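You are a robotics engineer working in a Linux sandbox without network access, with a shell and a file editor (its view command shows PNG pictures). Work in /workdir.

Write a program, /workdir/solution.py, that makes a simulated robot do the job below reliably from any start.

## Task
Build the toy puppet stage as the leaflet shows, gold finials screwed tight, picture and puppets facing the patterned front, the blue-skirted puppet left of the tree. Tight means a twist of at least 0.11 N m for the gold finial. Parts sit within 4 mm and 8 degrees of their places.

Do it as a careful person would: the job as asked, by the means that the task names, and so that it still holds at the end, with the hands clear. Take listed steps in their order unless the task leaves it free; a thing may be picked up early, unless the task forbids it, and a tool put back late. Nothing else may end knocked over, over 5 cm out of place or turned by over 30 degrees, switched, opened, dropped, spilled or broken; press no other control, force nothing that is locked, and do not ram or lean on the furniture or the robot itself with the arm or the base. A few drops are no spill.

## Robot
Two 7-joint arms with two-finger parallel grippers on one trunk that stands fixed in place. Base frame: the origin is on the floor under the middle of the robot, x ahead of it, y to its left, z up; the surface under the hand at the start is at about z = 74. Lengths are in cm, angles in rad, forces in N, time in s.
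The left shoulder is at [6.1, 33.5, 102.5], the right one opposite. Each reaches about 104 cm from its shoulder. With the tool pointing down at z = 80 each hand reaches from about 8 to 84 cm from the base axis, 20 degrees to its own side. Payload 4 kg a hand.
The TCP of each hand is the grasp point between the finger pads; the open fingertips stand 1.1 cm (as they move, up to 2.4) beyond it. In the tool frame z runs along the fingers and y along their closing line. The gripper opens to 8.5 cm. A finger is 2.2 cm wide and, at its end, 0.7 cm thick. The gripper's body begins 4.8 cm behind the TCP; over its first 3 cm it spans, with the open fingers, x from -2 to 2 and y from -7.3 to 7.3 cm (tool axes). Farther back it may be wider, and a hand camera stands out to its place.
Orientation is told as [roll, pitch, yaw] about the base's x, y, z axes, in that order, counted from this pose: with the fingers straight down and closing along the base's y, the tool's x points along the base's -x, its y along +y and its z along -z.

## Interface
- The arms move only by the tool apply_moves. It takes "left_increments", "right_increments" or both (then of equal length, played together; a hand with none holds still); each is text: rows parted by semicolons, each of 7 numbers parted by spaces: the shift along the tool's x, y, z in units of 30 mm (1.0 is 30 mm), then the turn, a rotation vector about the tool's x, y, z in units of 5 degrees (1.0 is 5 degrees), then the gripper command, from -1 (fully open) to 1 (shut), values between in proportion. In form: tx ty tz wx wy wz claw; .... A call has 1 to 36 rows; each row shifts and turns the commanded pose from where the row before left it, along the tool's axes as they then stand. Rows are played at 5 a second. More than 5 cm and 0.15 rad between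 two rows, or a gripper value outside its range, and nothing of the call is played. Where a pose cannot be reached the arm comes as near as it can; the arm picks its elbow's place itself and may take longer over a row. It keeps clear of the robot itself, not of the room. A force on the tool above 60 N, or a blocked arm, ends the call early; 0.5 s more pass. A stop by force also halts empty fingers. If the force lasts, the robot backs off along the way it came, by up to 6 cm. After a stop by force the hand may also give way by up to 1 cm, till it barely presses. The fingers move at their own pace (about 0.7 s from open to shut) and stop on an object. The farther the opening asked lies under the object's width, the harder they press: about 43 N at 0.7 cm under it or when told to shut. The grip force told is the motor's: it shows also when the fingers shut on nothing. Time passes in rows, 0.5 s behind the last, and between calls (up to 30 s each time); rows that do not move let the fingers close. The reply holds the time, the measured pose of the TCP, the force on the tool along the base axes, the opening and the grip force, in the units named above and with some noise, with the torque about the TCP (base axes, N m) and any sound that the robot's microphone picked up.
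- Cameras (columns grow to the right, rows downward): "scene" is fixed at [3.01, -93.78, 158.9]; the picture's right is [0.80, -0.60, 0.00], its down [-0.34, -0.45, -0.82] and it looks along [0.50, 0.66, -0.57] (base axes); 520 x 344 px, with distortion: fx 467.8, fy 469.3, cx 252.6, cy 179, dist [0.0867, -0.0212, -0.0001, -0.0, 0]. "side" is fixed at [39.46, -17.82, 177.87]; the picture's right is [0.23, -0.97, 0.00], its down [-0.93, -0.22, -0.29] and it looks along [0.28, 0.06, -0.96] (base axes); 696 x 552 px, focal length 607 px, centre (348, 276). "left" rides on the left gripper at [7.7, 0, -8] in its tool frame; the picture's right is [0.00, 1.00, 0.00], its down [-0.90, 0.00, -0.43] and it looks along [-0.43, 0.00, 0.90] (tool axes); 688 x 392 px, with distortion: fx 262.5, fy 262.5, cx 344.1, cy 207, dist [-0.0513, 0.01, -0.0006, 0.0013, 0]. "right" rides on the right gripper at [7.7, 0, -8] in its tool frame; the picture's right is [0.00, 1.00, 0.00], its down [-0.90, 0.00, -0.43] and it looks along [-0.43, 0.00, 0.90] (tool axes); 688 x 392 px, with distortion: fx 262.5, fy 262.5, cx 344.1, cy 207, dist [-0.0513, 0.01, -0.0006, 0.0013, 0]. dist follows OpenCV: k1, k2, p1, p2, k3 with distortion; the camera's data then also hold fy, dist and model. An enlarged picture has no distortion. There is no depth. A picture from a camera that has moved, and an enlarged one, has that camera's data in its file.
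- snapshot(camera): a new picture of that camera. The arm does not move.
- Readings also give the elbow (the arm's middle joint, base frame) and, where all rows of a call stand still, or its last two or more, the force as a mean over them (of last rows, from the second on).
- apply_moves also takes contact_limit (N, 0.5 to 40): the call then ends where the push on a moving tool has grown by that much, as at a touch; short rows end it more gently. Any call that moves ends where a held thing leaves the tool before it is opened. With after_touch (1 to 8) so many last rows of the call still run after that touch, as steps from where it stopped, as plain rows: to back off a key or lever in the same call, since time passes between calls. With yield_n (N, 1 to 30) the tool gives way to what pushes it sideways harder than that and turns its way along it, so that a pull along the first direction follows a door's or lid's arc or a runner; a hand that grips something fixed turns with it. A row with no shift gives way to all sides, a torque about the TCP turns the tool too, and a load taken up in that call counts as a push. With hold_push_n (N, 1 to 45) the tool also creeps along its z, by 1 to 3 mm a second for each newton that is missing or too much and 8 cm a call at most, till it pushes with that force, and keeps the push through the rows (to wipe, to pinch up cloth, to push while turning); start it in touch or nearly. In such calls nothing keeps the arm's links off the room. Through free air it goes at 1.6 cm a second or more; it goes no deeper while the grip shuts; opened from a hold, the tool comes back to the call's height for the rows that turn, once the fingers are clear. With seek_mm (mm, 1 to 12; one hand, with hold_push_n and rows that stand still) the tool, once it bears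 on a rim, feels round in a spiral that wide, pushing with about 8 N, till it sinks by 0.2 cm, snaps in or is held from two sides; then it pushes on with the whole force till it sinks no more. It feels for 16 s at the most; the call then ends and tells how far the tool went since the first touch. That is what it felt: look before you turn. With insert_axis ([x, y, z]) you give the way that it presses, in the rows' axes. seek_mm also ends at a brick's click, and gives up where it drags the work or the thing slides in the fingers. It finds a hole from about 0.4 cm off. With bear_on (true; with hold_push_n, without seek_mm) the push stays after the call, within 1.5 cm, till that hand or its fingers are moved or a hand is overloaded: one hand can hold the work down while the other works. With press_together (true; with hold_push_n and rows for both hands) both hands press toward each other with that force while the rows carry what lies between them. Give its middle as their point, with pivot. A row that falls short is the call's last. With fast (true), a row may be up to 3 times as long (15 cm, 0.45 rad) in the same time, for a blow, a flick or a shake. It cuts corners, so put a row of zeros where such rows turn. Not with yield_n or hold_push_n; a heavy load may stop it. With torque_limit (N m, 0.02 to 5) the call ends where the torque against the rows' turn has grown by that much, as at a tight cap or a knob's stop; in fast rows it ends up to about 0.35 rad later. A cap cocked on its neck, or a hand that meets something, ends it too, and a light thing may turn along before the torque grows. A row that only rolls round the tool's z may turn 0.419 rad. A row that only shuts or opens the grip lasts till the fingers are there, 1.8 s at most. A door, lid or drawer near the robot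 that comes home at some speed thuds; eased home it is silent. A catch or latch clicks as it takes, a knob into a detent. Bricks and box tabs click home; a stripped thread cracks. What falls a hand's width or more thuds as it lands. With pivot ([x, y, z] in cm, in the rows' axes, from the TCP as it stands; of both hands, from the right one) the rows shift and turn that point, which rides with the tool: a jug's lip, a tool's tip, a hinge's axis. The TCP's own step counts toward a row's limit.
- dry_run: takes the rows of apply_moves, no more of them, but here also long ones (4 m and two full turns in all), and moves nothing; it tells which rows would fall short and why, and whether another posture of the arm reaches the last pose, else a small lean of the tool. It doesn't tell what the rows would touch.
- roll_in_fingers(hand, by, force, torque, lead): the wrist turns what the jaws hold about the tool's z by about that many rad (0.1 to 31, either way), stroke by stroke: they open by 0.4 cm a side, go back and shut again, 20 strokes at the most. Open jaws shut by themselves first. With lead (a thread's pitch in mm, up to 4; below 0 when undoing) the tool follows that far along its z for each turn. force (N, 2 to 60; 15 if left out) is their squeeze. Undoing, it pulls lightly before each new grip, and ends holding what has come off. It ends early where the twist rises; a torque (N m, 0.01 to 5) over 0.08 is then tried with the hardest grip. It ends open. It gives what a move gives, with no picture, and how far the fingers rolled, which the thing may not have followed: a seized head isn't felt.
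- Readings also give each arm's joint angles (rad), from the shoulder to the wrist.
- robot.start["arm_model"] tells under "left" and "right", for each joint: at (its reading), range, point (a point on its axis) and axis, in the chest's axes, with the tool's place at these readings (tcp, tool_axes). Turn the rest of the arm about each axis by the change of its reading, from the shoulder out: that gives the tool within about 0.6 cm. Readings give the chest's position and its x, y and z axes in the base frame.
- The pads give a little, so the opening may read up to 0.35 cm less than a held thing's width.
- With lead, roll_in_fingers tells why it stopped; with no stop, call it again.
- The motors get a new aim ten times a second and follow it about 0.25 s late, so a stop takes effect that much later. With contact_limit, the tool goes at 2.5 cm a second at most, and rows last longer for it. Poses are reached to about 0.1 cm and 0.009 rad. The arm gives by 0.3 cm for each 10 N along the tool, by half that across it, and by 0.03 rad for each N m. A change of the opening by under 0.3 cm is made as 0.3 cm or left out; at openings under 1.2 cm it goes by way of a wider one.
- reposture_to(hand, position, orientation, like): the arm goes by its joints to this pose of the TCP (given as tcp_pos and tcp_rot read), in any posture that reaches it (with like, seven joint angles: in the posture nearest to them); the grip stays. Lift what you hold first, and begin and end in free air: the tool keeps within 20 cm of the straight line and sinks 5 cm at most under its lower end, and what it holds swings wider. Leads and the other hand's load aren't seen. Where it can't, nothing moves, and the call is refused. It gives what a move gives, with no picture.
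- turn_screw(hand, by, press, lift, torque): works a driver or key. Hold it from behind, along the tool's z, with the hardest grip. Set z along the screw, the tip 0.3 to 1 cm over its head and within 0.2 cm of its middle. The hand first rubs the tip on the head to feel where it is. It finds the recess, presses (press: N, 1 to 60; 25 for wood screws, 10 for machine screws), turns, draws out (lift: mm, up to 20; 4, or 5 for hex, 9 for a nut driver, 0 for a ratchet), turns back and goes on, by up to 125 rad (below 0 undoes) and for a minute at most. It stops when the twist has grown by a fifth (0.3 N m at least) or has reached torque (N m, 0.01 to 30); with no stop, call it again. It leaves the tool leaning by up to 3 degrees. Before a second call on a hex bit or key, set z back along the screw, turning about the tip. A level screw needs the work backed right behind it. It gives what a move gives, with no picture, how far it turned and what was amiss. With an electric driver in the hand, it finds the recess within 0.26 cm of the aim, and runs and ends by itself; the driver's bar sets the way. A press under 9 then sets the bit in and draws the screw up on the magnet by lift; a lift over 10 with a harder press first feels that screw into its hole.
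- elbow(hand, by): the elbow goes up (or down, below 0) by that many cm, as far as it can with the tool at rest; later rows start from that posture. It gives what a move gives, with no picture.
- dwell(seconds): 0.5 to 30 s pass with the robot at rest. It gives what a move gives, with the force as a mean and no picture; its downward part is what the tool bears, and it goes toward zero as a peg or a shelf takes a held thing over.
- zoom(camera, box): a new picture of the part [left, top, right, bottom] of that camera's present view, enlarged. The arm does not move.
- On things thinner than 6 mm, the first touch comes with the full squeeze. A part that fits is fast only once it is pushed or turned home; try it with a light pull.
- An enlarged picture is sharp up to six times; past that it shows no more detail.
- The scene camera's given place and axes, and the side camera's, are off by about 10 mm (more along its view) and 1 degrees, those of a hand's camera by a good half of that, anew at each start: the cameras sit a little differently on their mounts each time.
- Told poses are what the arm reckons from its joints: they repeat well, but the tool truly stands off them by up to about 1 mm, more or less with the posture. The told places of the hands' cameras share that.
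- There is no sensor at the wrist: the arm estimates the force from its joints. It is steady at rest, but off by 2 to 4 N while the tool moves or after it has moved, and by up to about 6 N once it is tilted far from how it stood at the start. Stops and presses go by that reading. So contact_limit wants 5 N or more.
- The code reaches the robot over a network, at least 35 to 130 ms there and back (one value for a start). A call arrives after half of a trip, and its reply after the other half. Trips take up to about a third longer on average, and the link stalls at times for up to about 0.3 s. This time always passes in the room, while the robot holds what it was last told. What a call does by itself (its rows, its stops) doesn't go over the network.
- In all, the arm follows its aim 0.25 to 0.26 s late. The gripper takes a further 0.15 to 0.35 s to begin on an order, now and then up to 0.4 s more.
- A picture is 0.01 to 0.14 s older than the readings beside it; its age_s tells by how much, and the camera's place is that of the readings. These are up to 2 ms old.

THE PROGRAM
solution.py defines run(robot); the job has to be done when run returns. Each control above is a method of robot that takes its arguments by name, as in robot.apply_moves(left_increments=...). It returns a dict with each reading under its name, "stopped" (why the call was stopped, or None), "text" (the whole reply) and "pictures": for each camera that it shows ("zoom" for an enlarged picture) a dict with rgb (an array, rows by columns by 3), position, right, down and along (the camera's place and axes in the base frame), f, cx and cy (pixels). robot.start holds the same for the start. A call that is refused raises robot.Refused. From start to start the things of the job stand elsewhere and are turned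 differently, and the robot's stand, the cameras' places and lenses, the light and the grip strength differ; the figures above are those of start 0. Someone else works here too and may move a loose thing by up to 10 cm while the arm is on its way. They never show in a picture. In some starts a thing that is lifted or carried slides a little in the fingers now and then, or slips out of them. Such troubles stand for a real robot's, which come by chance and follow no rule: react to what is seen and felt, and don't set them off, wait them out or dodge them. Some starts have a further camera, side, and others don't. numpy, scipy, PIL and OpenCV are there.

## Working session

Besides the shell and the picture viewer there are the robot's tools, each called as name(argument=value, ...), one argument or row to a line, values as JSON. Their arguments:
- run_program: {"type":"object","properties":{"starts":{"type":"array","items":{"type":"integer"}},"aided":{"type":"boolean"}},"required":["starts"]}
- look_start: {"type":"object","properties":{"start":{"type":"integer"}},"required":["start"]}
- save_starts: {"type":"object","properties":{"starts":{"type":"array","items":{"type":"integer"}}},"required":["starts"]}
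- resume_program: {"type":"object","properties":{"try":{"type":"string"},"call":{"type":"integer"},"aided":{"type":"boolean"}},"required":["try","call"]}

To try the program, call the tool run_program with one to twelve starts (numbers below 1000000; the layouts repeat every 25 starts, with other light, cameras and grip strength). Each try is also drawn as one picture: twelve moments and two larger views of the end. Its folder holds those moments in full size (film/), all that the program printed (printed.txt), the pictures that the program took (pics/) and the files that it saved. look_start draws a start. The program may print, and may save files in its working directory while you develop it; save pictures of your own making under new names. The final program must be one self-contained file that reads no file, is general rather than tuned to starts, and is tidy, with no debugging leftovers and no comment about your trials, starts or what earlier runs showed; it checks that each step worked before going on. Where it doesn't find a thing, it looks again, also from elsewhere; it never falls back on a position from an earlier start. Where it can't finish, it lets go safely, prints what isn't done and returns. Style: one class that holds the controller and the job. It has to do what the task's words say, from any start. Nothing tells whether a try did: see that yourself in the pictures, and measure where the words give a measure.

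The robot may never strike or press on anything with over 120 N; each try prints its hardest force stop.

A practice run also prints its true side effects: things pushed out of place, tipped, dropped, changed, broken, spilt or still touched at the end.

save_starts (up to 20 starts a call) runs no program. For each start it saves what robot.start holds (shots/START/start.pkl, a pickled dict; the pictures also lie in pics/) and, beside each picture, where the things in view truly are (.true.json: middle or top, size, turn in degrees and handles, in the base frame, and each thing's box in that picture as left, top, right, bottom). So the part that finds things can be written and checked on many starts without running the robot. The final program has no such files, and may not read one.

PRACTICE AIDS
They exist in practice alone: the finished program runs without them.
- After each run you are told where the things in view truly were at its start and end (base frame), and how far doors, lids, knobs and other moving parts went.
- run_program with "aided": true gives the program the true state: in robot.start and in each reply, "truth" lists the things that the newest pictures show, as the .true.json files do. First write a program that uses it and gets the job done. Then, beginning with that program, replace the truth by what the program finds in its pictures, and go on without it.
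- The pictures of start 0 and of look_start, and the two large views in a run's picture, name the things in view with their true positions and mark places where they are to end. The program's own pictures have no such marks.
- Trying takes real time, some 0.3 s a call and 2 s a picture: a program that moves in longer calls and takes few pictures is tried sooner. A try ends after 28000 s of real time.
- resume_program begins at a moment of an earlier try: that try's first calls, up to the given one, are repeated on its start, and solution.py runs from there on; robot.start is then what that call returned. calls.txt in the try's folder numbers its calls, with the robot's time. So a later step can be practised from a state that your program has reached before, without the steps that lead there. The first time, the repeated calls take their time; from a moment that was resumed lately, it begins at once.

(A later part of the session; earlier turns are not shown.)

View /workdir/work/m.png

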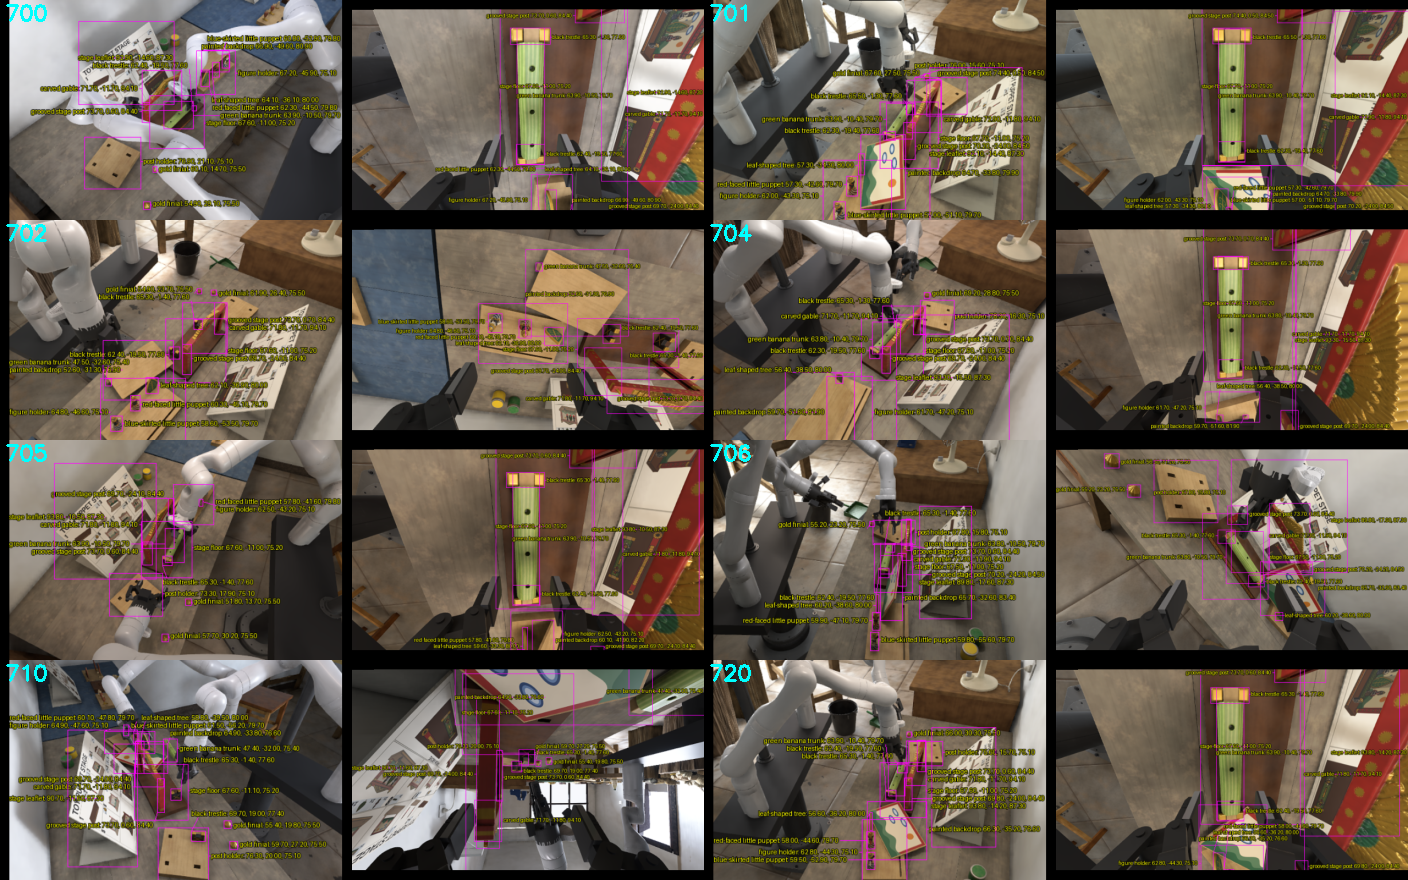

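```bash
cd /workdir; ls; ls work; wc -l work/src/*.py; cat work/mk.sh; cat work/full_wrapper.py; cat solution.py
```

```text
pics
runs
shots
solution.py
start0
work
R_post.npy
__pycache__
arm.py
cal0.py
cal_start0.npy
dev.py
devrun.py
droptest.py
ed.py
entries.py
fall.py
full_wrapper.py
key.sh
lean.py
m.png
m0.txt
m1.png
m1.txt
m2.png
m2.txt
m_blue.png
m_fini.png
m_gabl.png
m_post.png
mk.sh
mock.py
mont.py
mount1.pkl
mount12.pkl
mount3.pkl
mount7.pkl
nogrip.py
o1.txt
o2.txt
off.py
ov.py
picmap.py
pupdata.pkl
resid.py
side0.png
side12.png
side18.png
side24.png
side6.png
slides.py
src
src_020
src_025
src_029
src_030
src_032
src_036
src_039
src_047
src_049
stage.py
summ.py
summ.txt
t.py
t1.py
t10.py
t11.py
t12.py
t13.py
t14.py
t15.py
t16.py
t17.py
t18.py
t19.py
t2.py
t20.py
t3.py
t4.py
t5.py
t6.py
t7.py
t8.py
t9.py
tight.py
why.py
x_torque.py
   215 work/src/a_geometry.py
   124 work/src/b_kit.py
   376 work/src/c_seeing.py
   186 work/src/d_arm.py
   214 work/src/e_plan.py
  1129 work/src/f_job.py
  2244 total
#!/bin/sh
cd /workdir/work; python - <<'PY'
import glob
open('stage.py','w').write('\n\n'.join(open(f).read().strip('\n')+'\n' for f in sorted(glob.glob('src/*.py'))).replace('\n\n\n    # ----','\n\n    # ----'))
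PY
import sys; sys.path.insert(0,'/workdir/work')
from devrun import *
def run(robot):
    b=start(robot)
    guarded(b.build)
import sys; sys.path.insert(0,'/workdir/work')
from droptest import *
def run(robot):
    scenario(robot,'bd1',[(LATE[:7],['backdrop'])])
```

```bash
cd /workdir; cat work/src/a_geometry.py work/src/b_kit.py
```

```text
"""Builds the toy puppet stage in the order of its leaflet.

Every part is modelled as a few coloured convex pieces. A colour template finds a part in the
hand cameras' pictures and a fit of its outline measures it. While one hand holds a part over
its place, the other looks at both from two sides, so that only their offset has to be right.

Lengths are in cm. Poses are 4 x 4 matrices. A part's x points to its back, y to the left, z up.
"""
import contextlib
import itertools
from types import SimpleNamespace as Record

import cv2
import numpy as np
from numpy.linalg import inv, norm
from scipy.spatial import ConvexHull
from scipy.spatial.transform import Rotation

HANDS = ("left", "right")
OTHER = {"left": "right", "right": "left"}
SIDE = {"left": 1, "right": -1}
X, Y, Z = np.eye(3)
TOOL_DOWN = np.diag([-1.0, 1.0, -1.0])
TABLE_Z = 74.0


# ---------------------------------------------------------------------------------- poses

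def turn(vector):
    return cv2.Rodrigues(np.asarray(vector, float))[0]


def turn_of(matrix):
    sine = (matrix[[2, 0, 1], [1, 2, 0]] - matrix[[1, 2, 0], [2, 0, 1]]) / 2
    cosine = (np.trace(matrix[:3, :3]) - 1) / 2
    if cosine < -0.99:
        return Rotation.from_matrix(matrix[:3, :3]).as_rotvec()
    return unit(sine) * np.arctan2(norm(sine), cosine)


def unit(vectors):
    return vectors / (norm(vectors, axis=-1, keepdims=True) + 1e-12)


def square_to(axis):
    """Two directions at right angles to an axis and to each other."""
    first = np.cross(axis, (0.6, 0.48, 0.64))
    return unit(np.array([first, np.cross(axis, first)]))


def pose(position=(0, 0, 0), rotation=np.eye(3)):
    result = np.eye(4)
    result[:3, :3], result[:3, 3] = rotation, position
    return result


def shifted(frame, offset):
    return pose(offset) @ frame


def place(frame, points):
    return np.asarray(points, float) @ frame[:3, :3].T + frame[:3, 3]


def about(point, vector):
    """The motion that turns by a rotation vector about a point."""
    rotation = turn(vector)
    return pose(point - rotation @ point, rotation)


def between(first, second, share):
    step = turn_of(first[:3, :3].T @ second[:3, :3])
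    return pose(first[:3, 3] + share * (second[:3, 3] - first[:3, 3]),
                first[:3, :3] @ turn(share * step))


def apart(first, second):
    """The distance and the angle between poses."""
    cosine = (np.sum(first[..., :3, :3] * second[..., :3, :3], axis=(-1, -2)) - 1) / 2
    return norm(first[..., :3, 3] - second[..., :3, 3], axis=-1), np.arccos(np.clip(cosine, -1, 1))


def line(first, second, step=1.5, twist=0.07):
    """Poses on the straight way from one pose to another, without the first."""
    length, angle = apart(first, second)
    count = int(max(length / step, angle / twist)) + 1
    return [between(first, second, (k + 1) / count) for k in range(count)]


def heading(frame):
    return np.arctan2(frame[1, 0] - frame[0, 1], frame[0, 0] + frame[1, 1])


def upright(frame):
    return pose(frame[:3, 3], turn(heading(frame) * Z))


def facing_as(frame, model):
    """A pose, turned about its own z until it faces as another does."""
    return frame @ pose(rotation=turn(-heading(inv(model) @ frame) * Z))


def spaced(reach, step):
    count = int(round(reach / step))
    return np.arange(-count, count + 1) * step


def grid(*axes):
    return np.stack(np.meshgrid(*axes, indexing="ij"), -1).reshape(-1, len(axes)).astype(float)


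# --------------------------------------------------------------------------------- shapes

def block(x, y, z):
    """Corners of a box; a single number is a half width."""
    return grid(*[(-side, side) if np.isscalar(side) else side for side in (x, y, z)])


def lathe(profile, squash=1.0, shift=(0, 0, 0), count=16):
    """A body of revolution about z from (radius, height) pairs."""
    angles = np.arange(count) * 2 * np.pi / count
    ring = np.c_[squash * np.cos(angles), np.sin(angles), 0 * angles] * (1 + 3.3 / count ** 2)
    return np.vstack([radius * ring + height * Z for radius, height in profile]) + shift


def plate(x, outline):
    """A prism along x from the (y, z) outline of its left half."""
    return np.array([(depth, side * y, z) for depth in x for y, z in outline for side in (1, -1)])


def limb(start, end, radius):
    ring = lathe([(radius, 0)], count=8)[:, :2] @ square_to(np.subtract(end, start))
    return np.vstack([ring + start, ring + end])


def piece(colour, points, role="solid", rounding=(0, 0, 0)):
    """A convex piece: a "solid", the mouth of a "hole" in that colour, or a "vague" pattern."""
    return Record(colour=colour, points=points, role=role, rounding=rounding)


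def shape(pieces, grain, turns=1, sweep=2 * np.pi):
    """Gathers the faces and edges of a part's pieces. grain is the size of its details; it is
    searched for in so many turns over a sweep of angles."""
    faces, starts, edges = [], [], []
    for index, item in enumerate(pieces):
        hull = ConvexHull(item.points)
        _, distinct = np.unique(hull.equations.round(5) + 0.0, axis=0, return_index=True)
        starts.append(len(faces))
        faces.extend(hull.equations[distinct])
        for one, neighbours in enumerate(hull.neighbors):
            for corner, two in enumerate(neighbours):
                if one < two and norm(hull.equations[one] - hull.equations[two]) > 1e-5:
                    ends = item.points[np.delete(hull.simplices[one], corner)]
                    edges.append(np.r_[ends.ravel(), hull.equations[[one, two]].ravel(), index])
    edges = np.array(edges)
    corners = np.vstack([item.points for item in pieces])
    low, high = corners.min(0), corners.max(0)
    skin = np.vstack([np.linspace(edge[:3], edge[3:6], int(norm(edge[:3] - edge[3:6]) / 1.2) + 2)
                      for edge in edges])
    return Record(
        skin=skin[np.unique((skin / 0.7).round(), axis=0, return_index=True)[1]],
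        faces=np.array(faces), starts=np.array(starts), ends=edges[:, :6].reshape(-1, 2, 3),
        sides=edges[:, 6:14].reshape(-1, 2, 4), owner=edges[:, 14].astype(int),
        colour=np.array([list(COLOURS).index(item.colour) for item in pieces]),
        hole=np.array([item.role == "hole" for item in pieces]),
        vague=np.array([item.role == "vague" for item in pieces]),
        rounding=np.array([item.rounding for item in pieces]),
        low=np.array([item.points.min(0) for item in pieces]),
        high=np.array([item.points.max(0) for item in pieces]),
        corners=corners[ConvexHull(corners).vertices], middle=(low + high) / 2,
        radius=norm(high - low) / 2, grain=grain, yaws=(np.arange(turns) / turns - 0.5) * sweep,
        yaw_step=sweep / turns)


def resting(form, rotation):
    """The pose of a turned shape that rests on the height 0, with its middle over the origin."""
    lowest = ((form.corners - form.middle) @ rotation[2]).min()
    return pose(-lowest * Z, rotation) @ pose(-form.middle)


def cast(form, origin, rays):
    """How far unit rays go before they meet a shape, and which piece they meet."""
    slope = rays @ form.faces[:, :3].T + 1e-12
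    reach = -(form.faces[:, :3] @ origin + form.faces[:, 3]) / slope
    enter = np.maximum.reduceat(np.where(slope < 0, reach, -np.inf), form.starts, axis=1)
    leave = np.minimum.reduceat(np.where(slope > 0, reach, np.inf), form.starts, axis=1)
    enter[(enter > leave) | (enter < 0)] = np.inf
    return enter.min(1), enter.argmin(1)


def distance(form, points):
    """A close lower bound of the points' distances from a shape."""
    heights = points @ form.faces[:, :3].T + form.faces[:, 3]
    by_faces = np.maximum.reduceat(heights, form.starts, axis=1)
    outside = np.maximum(form.low - points[:, None], points[:, None] - form.high)
    by_boxes = norm(np.maximum(outside, 0), axis=2)
    return np.where(by_faces > 0, np.maximum(by_faces, by_boxes), by_faces).min(1)


# log(red / green), log(green / blue) and log(brightness) against the table: means, spreads
COLOURS = {
    "red": ((0.75, 0.08, -0.45), (0.22, 0.18, 0.6)),
    "gold": ((0.17, 0.67, -0.2), (0.08, 0.22, 0.6)),
    "wood": ((0.12, 0.25, -0.05), (0.055, 0.09, 0.65)),
    "brown": ((0.235, 0.13, -0.45), (0.065, 0.08, 0.55)),
    "umber": ((0.3, 0.33, -0.9), (0.1, 0.15, 0.55)),
    "black": ((0.05, 0.05, -1.2), (0.1, 0.16, 0.35)),
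    "green": ((-0.33, 0.28, -0.65), (0.14, 0.13, 0.55)),
    "lime": ((-0.18, 0.37, 0.15), (0.06, 0.14, 0.55)),
    "cream": ((0.0, 0.05, 0.35), (0.04, 0.06, 0.28)),
    "blue": ((-0.14, -0.28, -0.4), (0.09, 0.12, 0.5)),
    "paper": ((-0.06, -0.08, 0.65), (0.06, 0.09, 0.19)),
    "ink": ((0.15, 0.03, -0.65), (0.09, 0.1, 0.35)),
}
TONE, SPREAD = np.array(list(COLOURS.values()), np.float32).transpose(1, 0, 2)
# ------------------------------------------------------------------------------------ kit

FILM = 0.004
ROUND, ROUND_SIDES = (0.13, 0.13, 0.13), (0.13, 0.13, 0)
SIDES = (1, -1)
POST_AT, STUD_AT = (4.2, 12.5), (4.2, 12.56)
TRESTLE_AT = (-3.8, 9.2)
FIGURE_STEP = 5.65
FLUTES, THREAD, PITCH = 10, 6 * 2 * np.pi, 0.08
BOARD_HEIGHT = {"floor": 2.4, "post holder": 2.2, "figure holder": 2.2}


def floor_shape():
    sockets = [block(a, b, (0, 2 * FILM)) + (at[0], side * at[1], 0) for side in SIDES
               for at, a, b in ((POST_AT, 0.65, 0.65), (TRESTLE_AT, 1.05, 0.55))]
    return shape([piece("umber", block(7, 14.8, (-2.4, 0))),
                  piece("brown", block(7, 14.8, (0, FILM)))]
                 + [piece("brown", mouth, "hole") for mouth in sockets], 1.2, turns=24)


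def holder_shape(depth, width):
    return shape([piece("wood", block(depth / 2, width / 2, (-2.2, 0)))], 1.2, turns=24)


def leaflet_shape():
    lean = pose(0.6 * Z, turn(np.radians(29) * Y))
    prints = [block((-FILM, 0), y, z) for y, z in (((-17.3, -2.9), (1.55, 8.35)),
                                                   ((6.7, 13.5), (2.8, 9)))]
    return shape([piece("paper", place(lean, block((0, 0.3), 21, (0, 29.8))))]
                 + [piece("ink", place(lean, patch)) for patch in prints], 1.5, 14, 1.6)


def post_shape():
    bands = [piece("gold", block(1 + FILM, 1 + FILM, z), rounding=ROUND_SIDES)
             for z in ((0.65, 1.85), (13.15, 14.35))]
    stud = piece("gold", lathe([(0.24, 15), (0.24, 17.66), (0.13, 17.8)],
                               shift=(POST_AT[1] - STUD_AT[1]) * Y, count=12))
    diamond = plate((-1 - FILM, 1 + FILM), [(0, -0.52), (0.52, 0), (0, 0.52)])
    diamonds = [piece("gold", diamond + z * Z) for z in 3.1 + 2.2 * np.arange(5)]
    groove = piece("red", block(0.3, (1, 1 + 2 * FILM), (2, 13)), "hole")
    return shape([piece("red", block(1, 1, (0, 15)), rounding=ROUND),
                  piece("wood", block(0.6, 0.6, (-1.7, 0))), stud, groove, *bands, *diamonds],
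                 0.4, turns=36)


def backdrop_shape():
    board = plate((-0.25, 0.25), [(11.75, 0), (12.05, 0.3), (12.05, 14.8)])
    paints = [("red", 11.67, (4, 14.55), "solid"), ("cream", 10.7, (4, 13.6), "solid"),
              ("green", 11.67, (0.27, 4), "solid"), ("green", 11.8, (3.4, 5.3), "vague")]
    return shape([piece("wood", board)]
                 + [piece(colour, block((-0.25 - (k + 1) * FILM, -0.25), y, z), role)
                    for k, (colour, y, z, role) in enumerate(paints)], 0.6, turns=48)


def gable_shape():
    crest = plate((-0.65, 0.65), [(8.6, 1.6), (7.4, 2.25), (0.2, 5.4)])
    holes = [piece("red", block(0.27, 0.27, (1.6, 1.6 + FILM)) + side * STUD_AT[1] * Y, "hole")
             for side in SIDES]
    return shape([piece("red", block(1, 13.7, (0, 1.6)), rounding=ROUND), piece("gold", crest),
                  *holes], 0.6, turns=48)


def finial_shape():
    body = lathe([(0.92, 0), (1.245, 0.33), (1.245, 1.44), (0.1, 2.9)])
    return shape([piece("gold", body)], 0.3, turns=12)


def trestle_shape():
    horns = [block(sorted((side * 0.95, side * 2.2)), 0.7, (0, 4.2)) for side in SIDES]
    caps = [block(sorted((side * (0.95 - FILM), side * (2.2 + FILM))), 0.7 + FILM,
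                  (3.75, 4.2 + FILM)) for side in SIDES]
    return shape([piece("black", block(2.2, 0.7, (0, 2.4)), rounding=ROUND),
                  piece("wood", block(1, 0.5, (-1.7, 0)))]
                 + [piece("black", horn, rounding=ROUND) for horn in horns]
                 + [piece("gold", cap, rounding=ROUND) for cap in caps], 0.35, turns=16)


def trunk_shape():
    angles = np.linspace(-1, 1, 9) * np.arcsin(1.4 / 1.65)
    body = np.array([(side * 1.65 * np.cos(a), y, 1.65 * np.sin(a))
                     for side in SIDES for a in angles for y in (-8.45, 8.45)])
    ends = [piece("wood", block(0.9, sorted((side * 8.45, side * 9.9)), 0.9), rounding=[0.06] * 3)
            for side in SIDES]
    holes = [piece("lime", lathe([(0.34, 1.4), (0.34, 1.4 + FILM)], shift=k * FIGURE_STEP * Y,
                                 count=12), "hole") for k in (-1, 0, 1)]
    return shape([piece("lime", body), *ends, *holes], 0.6, turns=36)


def pin():
    return piece("gold", lathe([(0.18, -1.77), (0.3, -1.6), (0.3, 0)], count=12))


def puppet_shape(skirt, skin):
    pairs = []
    for side in SIDES:
        elbow = (0, side * 1.55, 3.17)
        pairs += [piece(skin, limb((0, side, 4.7), elbow, 0.27)),
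                  piece("gold", limb(elbow, (-0.97, side * 0.77, 2.78), 0.18)),
                  piece("gold", limb((0.25, side * 0.6, 5.9), (0.25, side * 0.6, 6.9), 0.28))]
    return shape([piece(skirt, lathe([(1.33, 0), (0.86, 2.85)], count=12)),
                  piece("gold", lathe([(0.83, 2.85), (0.83, 3.25)], count=12)),
                  piece("black", lathe([(0.8, 3.25), (1, 4.4), (0.55, 4.9)], 0.78, count=12)),
                  piece(skin, lathe([(0.45, 4.9), (0.76, 5.9), (0.76, 6.9)], 1.1, -0.05 * X, 12)),
                  piece(skin, limb((-0.75, 0, 6.6), (-1.2, 0, 6.1), 0.15)),
                  piece("black", lathe([(0.35, 5.6), (0.72, 6.2), (0.72, 6.9)], 1, 0.38 * X, 12)),
                  piece("gold", lathe([(0.92, 6.9), (0.85, 7.7), (0.2, 8.8)], count=12)),
                  pin(), *pairs], 0.35, turns=24)


def tree_shape():
    rim = [(1.7, 0), (2.8, 2.7), (2.6, 4.2), (0.85, 8.0), (0.02, 9.4)]
    leaf = [(1.47, 0.25), (2.42, 2.8), (2.27, 4.1), (0.6, 7.9), (0.02, 8.9)]
    return shape([piece("gold", plate((-0.3, 0.3), rim)),
                  piece("green", plate((-0.3 - FILM, 0.3 + FILM), leaf)), pin()], 0.4, turns=24)


SHAPES = {
    "floor": floor_shape(), "post holder": holder_shape(16, 17),
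    "figure holder": holder_shape(15.5, 26), "leaflet": leaflet_shape(),
    "post": post_shape(), "backdrop": backdrop_shape(),
    "gable": gable_shape(), "finial": finial_shape(), "trestle": trestle_shape(),
    "trunk": trunk_shape(), "tree": tree_shape(), "blue puppet": puppet_shape("blue", "cream"),
    "red puppet": puppet_shape("brown", "red"),
}
```

```bash
cd /workdir; cat work/src/c_seeing.py
```

```text
# --------------------------------------------------------------------------------- seeing

def tones(colours):
    logs = np.log(colours + 0.06)
    return np.stack([logs[..., 0] - logs[..., 1], logs[..., 1] - logs[..., 2], logs.mean(-1)], -1)


def likeness(tone, colour):
    """From 0 to 1: how well tones suit a colour."""
    misfit = (((tone - TONE[colour]) / SPREAD[colour]) ** 2).sum(-1)
    return 1 / (1 + (misfit / 3.5) ** 3)


def camera_of(picture):
    axes = np.transpose([picture["right"], picture["down"], picture["along"]])
    return pose(picture["position"], Rotation.from_matrix(axes).as_matrix())


def project(view, points):
    """Column, row and depth of points in a picture."""
    local = (points - view.pose[:3, 3]) @ view.pose[:3, :3]
    depth = local[..., 2]
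    scale = view.f / np.maximum(depth, 0.5)
    return local[..., 0] * scale + view.cx, local[..., 1] * scale + view.cy, depth


def rays_of(view, columns, rows):
    local = np.c_[(columns - view.cx) / view.f, (rows - view.cy) / view.f, np.ones(len(rows))]
    return unit(local) @ view.pose[:3, :3].T


def pixels(view, points):
    """The pixels that points fall on, and whether the picture shows them past the robot."""
    column, row, depth = project(view, points)
    height, width = view.cover.shape
    inside = (column > 3) & (column < width - 4) & (row > 3) & (row < height - 4) & (depth > 2)
    row, column = (np.where(inside, value + 0.5, 0).astype(int) for value in (row, column))
    return row, column, inside & (view.cover[row, column] > depth)


def table_grey(view, rgb):
    """The bare table's colour, which all colours in that camera's pictures are taken against."""
    row, column, seen = pixels(view, grid(np.arange(52, 80), np.arange(-50, 35), [TABLE_Z]))
    colours = np.float64(rgb[row[seen], column[seen]])
    tint = np.ptp(np.log(colours + 10), axis=1)
    return np.median(colours[tint <= np.median(tint)], 0)


def ball_depth(eye, rays, balls):
    """How far rays go before they meet one of the robot's balls."""
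    centres, radii = np.float32(balls[:, :3] - eye), np.float32(balls[:, 3] * 1.1 + 0.1)
    span, middle = norm(centres, axis=1), unit(rays.mean(0))
    cone = np.arccos(np.clip((rays @ middle).min(), -1, 1))
    near = (span > radii + 1.2) & (np.arccos(np.clip(unit(centres) @ middle, -1, 1))
                                   < cone + 1.6 * radii / span)
    along = np.float32(rays) @ centres[near].T
    met = (along > 0) & (along ** 2 > (span ** 2 - radii ** 2)[near])
    return np.where(met, along, np.inf).min(1, initial=np.inf)


def robot_cover(view, balls, size):
    """The depth at which the robot's own links block each pixel."""
    rows, columns = (np.arange(2, side, 5) for side in size)
    rays = rays_of(view, *grid(rows, columns).T[::-1])
    depth = ball_depth(view.pose[:3, 3], rays, balls) * (rays @ view.pose[:3, 2])
    return cv2.resize(np.float32(depth.reshape(len(rows), -1)), size[::-1],
                      interpolation=cv2.INTER_NEAREST)


def colour_maps(view):
    if view.maps is None:
        tone = tones(cv2.GaussianBlur(view.image, (0, 0), 0.7))
        view.maps = np.array([likeness(tone, k) for k in range(len(COLOURS))], np.float16)
    return view.maps


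def template(form, frame, view, level=None, count=160):
    """Points of a part's look from a camera: in its colours within, not in them just outside.

    Whatever lies under the height `level` is taken as hidden in a socket.
    """
    eye = view.pose[:3, 3]
    ahead = unit(place(frame, form.middle) - eye)
    across = unit(np.cross(ahead, Z + 0.01 * X))
    lens = Record(pose=pose(eye, np.c_[across, np.cross(ahead, across), ahead]), cx=0, cy=0,
                  f=norm(place(frame, form.middle) - eye) / form.grain)
    column, row, _ = project(lens, place(frame, form.corners))
    axes = [np.arange(max(v.min(), -45) - 1.5, min(v.max(), 45) + 2) for v in (column, row)]
    size = [len(axis) for axis in axes]
    rays = rays_of(lens, *grid(*axes).T)
    depth, hit = cast(form, place(inv(frame), eye), rays @ frame[:3, :3])
    inside = np.isfinite(depth)
    depth[~inside] = 0
    if level is not None:
        inside &= eye[2] + rays[:, 2] * depth > level
    colour = np.where(inside, form.colour[hit] + 1, 0)
    near_colour, near_depth = (
        cv2.dilate((value * inside).astype(np.float32).reshape(size), np.ones((3, 3))).ravel()
        for value in (colour, depth))
    colour = np.where(inside, colour, near_colour).astype(int) - 1
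    inner = inside & ~form.hole[hit]
    weight = np.where(inner, np.maximum(np.bincount(colour[inner], minlength=len(COLOURS)),
                                        10)[colour] ** -0.4, 0)
    ring = ~inside & (colour >= 0)
    weight = weight / (weight.sum() + 1e-9) - 0.7 * ring / max(ring.sum(), 1)
    order = np.lexsort((np.random.default_rng(0).random(len(weight)), weight))
    total = np.cumsum(np.abs(weight[order]))
    picked = order[np.searchsorted(total, (np.arange(count) + 0.5) / count * total[-1])]
    points = eye + rays[picked] * np.where(inside, depth, near_depth)[picked, None]
    return Record(points=place(inv(frame), points), colour=colour[picked],
                  weight=np.sign(weight[picked]) * total[-1] / count)


def copies(frame, offsets):
    frames = np.repeat(frame[None], len(offsets), 0)
    frames[:, :3, 3] += offsets
    return frames


def agreement(views, templates, frames):
    """How well the pictures bear out each of several poses of a part: about 0 to 1."""
    score, shown = 0, 0
    for view, look in zip(views, templates):
        points = look.points @ frames[:, :3, :3].transpose(0, 2, 1) + frames[:, None, :3, 3]
        row, column, seen = pixels(view, points)
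        score = score + (colour_maps(view)[look.colour, row, column] * seen) @ look.weight
        shown = shown + seen @ np.maximum(look.weight, 0)
    return score / np.maximum(shown, 0.6)


def match(form, views, frames, shifts, axis, level=None):
    """The best pose among `frames` moved by `shifts`, refined by turning about `axis`."""
    def best_of(templates, trials):
        scores = agreement(views, templates, trials)
        return scores.max(), trials[scores.argmax()]

    def looks(frame):
        return [template(form, frame, view, level) for view in views]

    nearby = grid(spaced(2, 1), spaced(2, 1)) @ square_to(axis)
    found = sorted((best_of(looks(frame), copies(frame, shifts)) for frame in frames),
                   key=lambda entry: -entry[0])[:3]
    for k, (score, frame) in enumerate(found):
        for step in (0.7 * form.grain, 0.3 * form.grain):
            twists = spaced(2, 1) * step / form.radius * 1.5
            trials = [copies(about(place(frame, form.middle), twist * axis) @ frame,
                             nearby * step) for twist in twists]
            score, frame = best_of(looks(frame), np.vstack(trials))
        found[k] = score, frame
    return max(found, key=lambda entry: entry[0])


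def home_in(form, views, frame):
    """Improves a rough pose in all six freedoms, by the pictures' colours alone."""
    draws = np.random.default_rng(0).normal(size=(6, 300, 6)) * np.repeat([1, 1.5 / form.radius], 3)
    for steps in draws * np.geomspace(1, 0.2, 6)[:, None, None]:
        centred, looks = frame @ pose(form.middle), [template(form, frame, view) for view in views]
        trials = centred @ np.array([nudge(step) for step in steps]) @ pose(-form.middle)
        step = steps[np.argsort(-agreement(views, looks, trials))[:8]].mean(0)
        frame = centred @ nudge(step) @ pose(-form.middle)
    return frame


def heat_map(form, views, rest, places):
    """The turns of a resting part, and how well each suits the pictures at each of many places."""
    middle, count = places.mean(0), int(np.clip(10 * form.radius, 60, 160))
    frames, heat = [pose(rotation=turn(yaw * Z)) @ resting(form, rest) for yaw in form.yaws], []
    for frame in frames:
        looks = [template(form, shifted(frame, middle), view, None, count) for view in views]
        heat.append(agreement(views, looks, copies(frame, places)))
    return frames, np.array(heat)


def likely_places(form, views, rest, places, count):
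    """The few of many places, each with a turn, that look most like a part resting there."""
    (frames, heat), peaks = heat_map(form, views, rest, places), []
    for _ in range(count):
        k, best = np.unravel_index(heat.argmax(), heat.shape)
        peaks.append(shifted(frames[k], places[best]))
        heat[:, norm(places - places[best], axis=1) < 4 + 0.3 * form.radius] = -9
    return peaks


def likely_turns(form, views, rests, places):
    """The ways in which a part may well lie near a known place."""
    options = [(row.max(), shifted(frame, places[row.argmax()])) for rest in rests
               for frame, row in zip(*heat_map(form, views, rest, places))]
    options.sort(key=lambda option: -option[0])
    return [frame for score, frame in options[:24] if score >= options[0][0] - 0.15]


def masked(view, parts):
    """A picture without the places that some parts take up in it."""
    cover = view.cover.copy()
    for part in parts:
        column, row, depth = project(view, place(part.pose, part.form.corners))
        if depth.min() > 2:
            cv2.fillConvexPoly(cover, cv2.convexHull(np.int32(np.c_[column, row] + 0.5)), 0)
    return Record(**{**vars(view), "cover": cover})


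def blocked(eye, points, parts, margin=0.2):
    """Which points a camera cannot see for the parts in front of them."""
    reach, rays = norm(points - eye, axis=1), unit(points - eye)
    hidden = np.zeros(len(points), bool)
    for part in parts:
        near = norm(np.cross(rays, place(part.pose, part.form.middle) - eye), axis=1)
        near = near < part.form.radius
        if near.any():
            depth, _ = cast(part.form, place(inv(part.pose), eye), rays[near] @ part.pose[:3, :3])
            hidden[near] |= depth < reach[near] - margin
    return hidden


def doubt(sights):
    """How unsure a point's place over the table is, when it is seen along some lines."""
    sights = np.reshape(sights, (-1, 3))
    known = np.diag([0.02, 0.02, 0.1]) + len(sights) * np.eye(3) - sights.T @ sights
    return np.sqrt(np.trace(inv(known)[:2, :2]))


def outline(part, view, parts):
    """Visible points of a part's outline, with the outward normal and inner colour of each."""
    form, eye = part.form, place(inv(part.pose), view.pose[:3, 3])
    facing = form.sides[..., :3] @ eye + form.sides[..., 3] > 0
    edges = np.flatnonzero(facing[:, 0] != facing[:, 1])
    start, span = form.ends[edges, 0], form.ends[edges, 1] - form.ends[edges, 0]
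    spacing = max(0.1, 5 * norm(eye - form.middle) / view.f)
    counts = np.ceil(norm(span, axis=1) / spacing).astype(int)
    of = np.repeat(np.arange(len(edges)), counts)
    share = (np.arange(len(of)) - (np.cumsum(counts) - counts)[of] + 0.5) / counts[of]
    points, owner = start[of] + share[:, None] * span[of], form.owner[edges][of]
    length = norm(np.cross(span[of], unit(points - eye)), axis=1) / counts[of]
    normal = unit(np.cross(span[of], points - eye))
    normal *= np.sign((normal * form.sides[edges, :, :3].sum(1)[of]).sum(1))[:, None]
    rounded = np.abs(normal) * form.rounding[owner]
    points -= normal * (rounded.sum(1) - norm(rounded, axis=1))[:, None]
    normal[form.hole[owner]] *= -1
    keep = np.flatnonzero(pixels(view, place(part.pose, points))[2] & (length > 0.02))
    keep = keep[~blocked(view.pose[:3, 3], place(part.pose, points[keep]), parts)]
    (depth, beside), (inner_depth, inner) = (
        cast(form, eye, unit(points[keep] + offset * normal[keep] - eye)) for offset in (0.07, -0.12))
    colour, hole = form.colour[owner[keep]], form.hole[owner[keep]] | form.hole[beside]
    seam = np.isfinite(depth) & ((form.colour[beside] == colour) & ~hole | form.vague[beside])
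    keep = keep[~seam & np.isfinite(inner_depth) & (form.colour[inner] == colour) & ~form.vague[inner]]
    return Record(points=place(part.pose, points[keep]), length=length[keep],
                  normal=normal[keep] @ part.pose[:3, :3].T, colour=form.colour[owner[keep]])


def find_edges(view, edge, reach):
    """Adds to each outline point the offsets and strengths of the three best edges near it."""
    column, row, depth = project(view, edge.points)
    normal = edge.normal @ view.pose[:3, :2]
    scale = view.f / (depth * norm(normal, axis=1))
    step = max(0.6, reach * np.median(scale) / 16)
    normal, offsets = unit(normal), spaced(20, 1) * step
    image = cv2.GaussianBlur(view.image, (0, 0), max(0.7, 0.6 * step))
    profile = 0
    for aside in (-2, 0, 2):
        at = [centre[:, None] + normal[:, k, None] * offsets + sign * aside * normal[:, 1 - k, None]
              for k, centre, sign in ((0, column, 1), (1, row, -1))]
        profile = profile + cv2.remap(image, *np.float32(at), cv2.INTER_LINEAR,
                                      borderMode=cv2.BORDER_REPLICATE) / 3
    slope = norm(profile[:, 2:] - profile[:, :-2], axis=2) / (profile[:, 1:-1].mean(2) + 0.3)
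    like = likeness(tones(profile), edge.colour[:, None])
    before, peak, after = slope[:, 1:-3], slope[:, 2:-2], slope[:, 3:-1]
    strength = np.tanh(peak / 0.25) * (0.1 + like[:, :-6]) * (1 - 0.6 * like[:, 6:])
    strength *= (peak > before) & (peak >= after)
    where = offsets[3:-3] + step * (after - before) / (2 * (2 * peak - before - after) + 1e-9)
    best = np.argsort(-strength, axis=1)[:, :3]
    edge.strength = np.take_along_axis(strength, best, 1)
    edge.offset = np.take_along_axis(where, best, 1) / scale[:, None] * (edge.strength > 0)
    edge.noise = np.hypot(0.02, 0.7 / scale)


def leverage(frame, edge):
    """How outline points move along their normals with a small motion of a frame."""
    arms = np.cross(edge.points - frame[:3, 3], edge.normal)
    return np.c_[edge.normal @ frame[:3, :3], arms @ frame[:3, :3]]


def nudge(step):
    return pose(step[:3], turn(step[3:]))


def in_view(part, view):
    column, row, depth = project(view, place(part.pose, part.form.middle))
    height, width = view.cover.shape
    margin = 1.5 * part.form.radius * view.f / max(depth - part.form.radius, 1)
    return -margin < column < width + margin and -margin < row < height + margin


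def fit(freedoms, views, parts, reaches=(0.45, 0.18), mounts=None):
    """Moves parts so that their outlines lie on the pictures' edges.

    `freedoms` holds (group, frame, spreads): how far a group of parts may move together along
    and about the frame's axes. Each picture may be a little off by itself; with `mounts`, the
    cameras' places on the hands are fitted too. A part's `fit` tells how much of its visible
    outline was found, and its `seen` how long that outline is.
    """
    groups, frames, spreads = (list(column) for column in zip(*freedoms))
    member = {part.name: [any(other is part for other in group) for group in groups]
              for part in parts}
    moving = [part for part in parts if any(member[part.name])]
    spreads += [(0.08,) * 3 + (0.0015,) * 3] * len(views)
    spreads += [(0.7,) * 3 + (0.015,) * 3] * (2 if mounts else 0)
    stiffness = np.ravel(spreads) ** -2.0
    moved = np.zeros(len(stiffness))
    for part in moving:
        part.fit = part.seen = 0.0
    for reach in reaches:
        edges = []
        for (v, view), (p, part) in itertools.product(enumerate(views), enumerate(moving)):
            edge = outline(part, view, parts) if in_view(part, view) else None
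            if edge and len(edge.points):
                find_edges(view, edge, reach)
                slopes = np.zeros((len(edge.points), len(spreads), 6))
                for g in np.flatnonzero(member[part.name]):
                    slopes[:, g] = leverage(frames[g], edge)
                slopes[:, len(groups) + v] = -leverage(view.pose, edge)
                if mounts:
                    slopes[:, HANDS.index(view.hand) - 2] = slopes[:, len(groups) + v]
                worth = edge.length * 2 / (1 + edge.length.sum() / 8)
                edges.append((slopes.reshape(len(slopes), -1), edge.offset, edge.strength,
                              edge.noise, edge.length, worth, np.full(len(slopes), p)))
        if not edges:
            return
        slopes, offset, strength, noise, length, worth, owner = map(np.concatenate, zip(*edges))
        step = np.zeros(len(stiffness))
        for blur in np.r_[reach * 0.6 * 0.72 ** np.arange(8), 0, 0]:
            width = np.hypot(blur, 1.5 * noise)[:, None]
            odds = strength * np.exp(-0.5 * ((offset - (slopes @ step)[:, None]) / width) ** 2)
            found = odds.sum(1) / (odds.sum(1) + 0.1)
            target = (odds * offset).sum(1) / (odds.sum(1) + 1e-12)
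            weighted = slopes.T * (found * worth / (noise ** 2 + (blur / 3) ** 2))
            step = np.linalg.solve(weighted @ slopes + np.diag(stiffness),
                                   weighted @ target - stiffness * moved)
        moved += step
        steps = step.reshape(-1, 6)
        for g, group in enumerate(groups):
            change = frames[g] @ nudge(steps[g]) @ inv(frames[g])
            frames[g] = change @ frames[g]
            for part in group:
                part.pose = change @ part.pose
        for p, part in enumerate(moving):
            part.seen = length[owner == p].sum()
            part.fit = (found * length)[owner == p].sum() / (part.seen + 1)
        for v, view in enumerate(views):
            shared = steps[HANDS.index(view.hand) - 2] if mounts else 0
            view.pose = view.pose @ nudge(steps[len(groups) + v] + shared)
        for k, hand in enumerate(HANDS if mounts else ()):
            mounts[hand] = mounts[hand] @ nudge(steps[k - 2])


def fluting(view, finial):
    """The ripple of light and shade round a finial's cone. Its phase turns with the flutes."""
    angles, radii = grid(np.arange(120) * np.pi / 60, np.linspace(0.4, 1.1, 12)).T
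    cone = np.c_[radii * np.cos(angles), radii * np.sin(angles), 3.03 - 1.275 * radii]
    row, column, _ = pixels(view, finial.pose[:3, 3] + cone)
    shade = np.log(view.image[row, column].sum(1) + 0.1).reshape(120, -1)
    return np.fft.fft(shade, axis=0)[FLUTES - 2:FLUTES + 3]


def borne_out(parts):
    """The share of some fitted parts' outlines that was found; middling if little was in view."""
    return (sum(part.fit * part.seen for part in parts) + 1.5) / (sum(part.seen for part in parts) + 3)


def trial(part, frame, spreads, views, parts, reaches):
    """A copy of a part, fitted from a guessed pose and given a score by outline and colours."""
    guess = Record(**{**vars(part), "pose": frame})
    others = [item for item in parts if item is not part]
    fit([([guess], *spreads)], [Record(**vars(view)) for view in views], others + [guess], reaches)
    looks = [template(part.form, guess.pose, view) for view in views]
    guess.score = guess.fit + agreement(views, looks, guess.pose[None])[0]
    return guess
```

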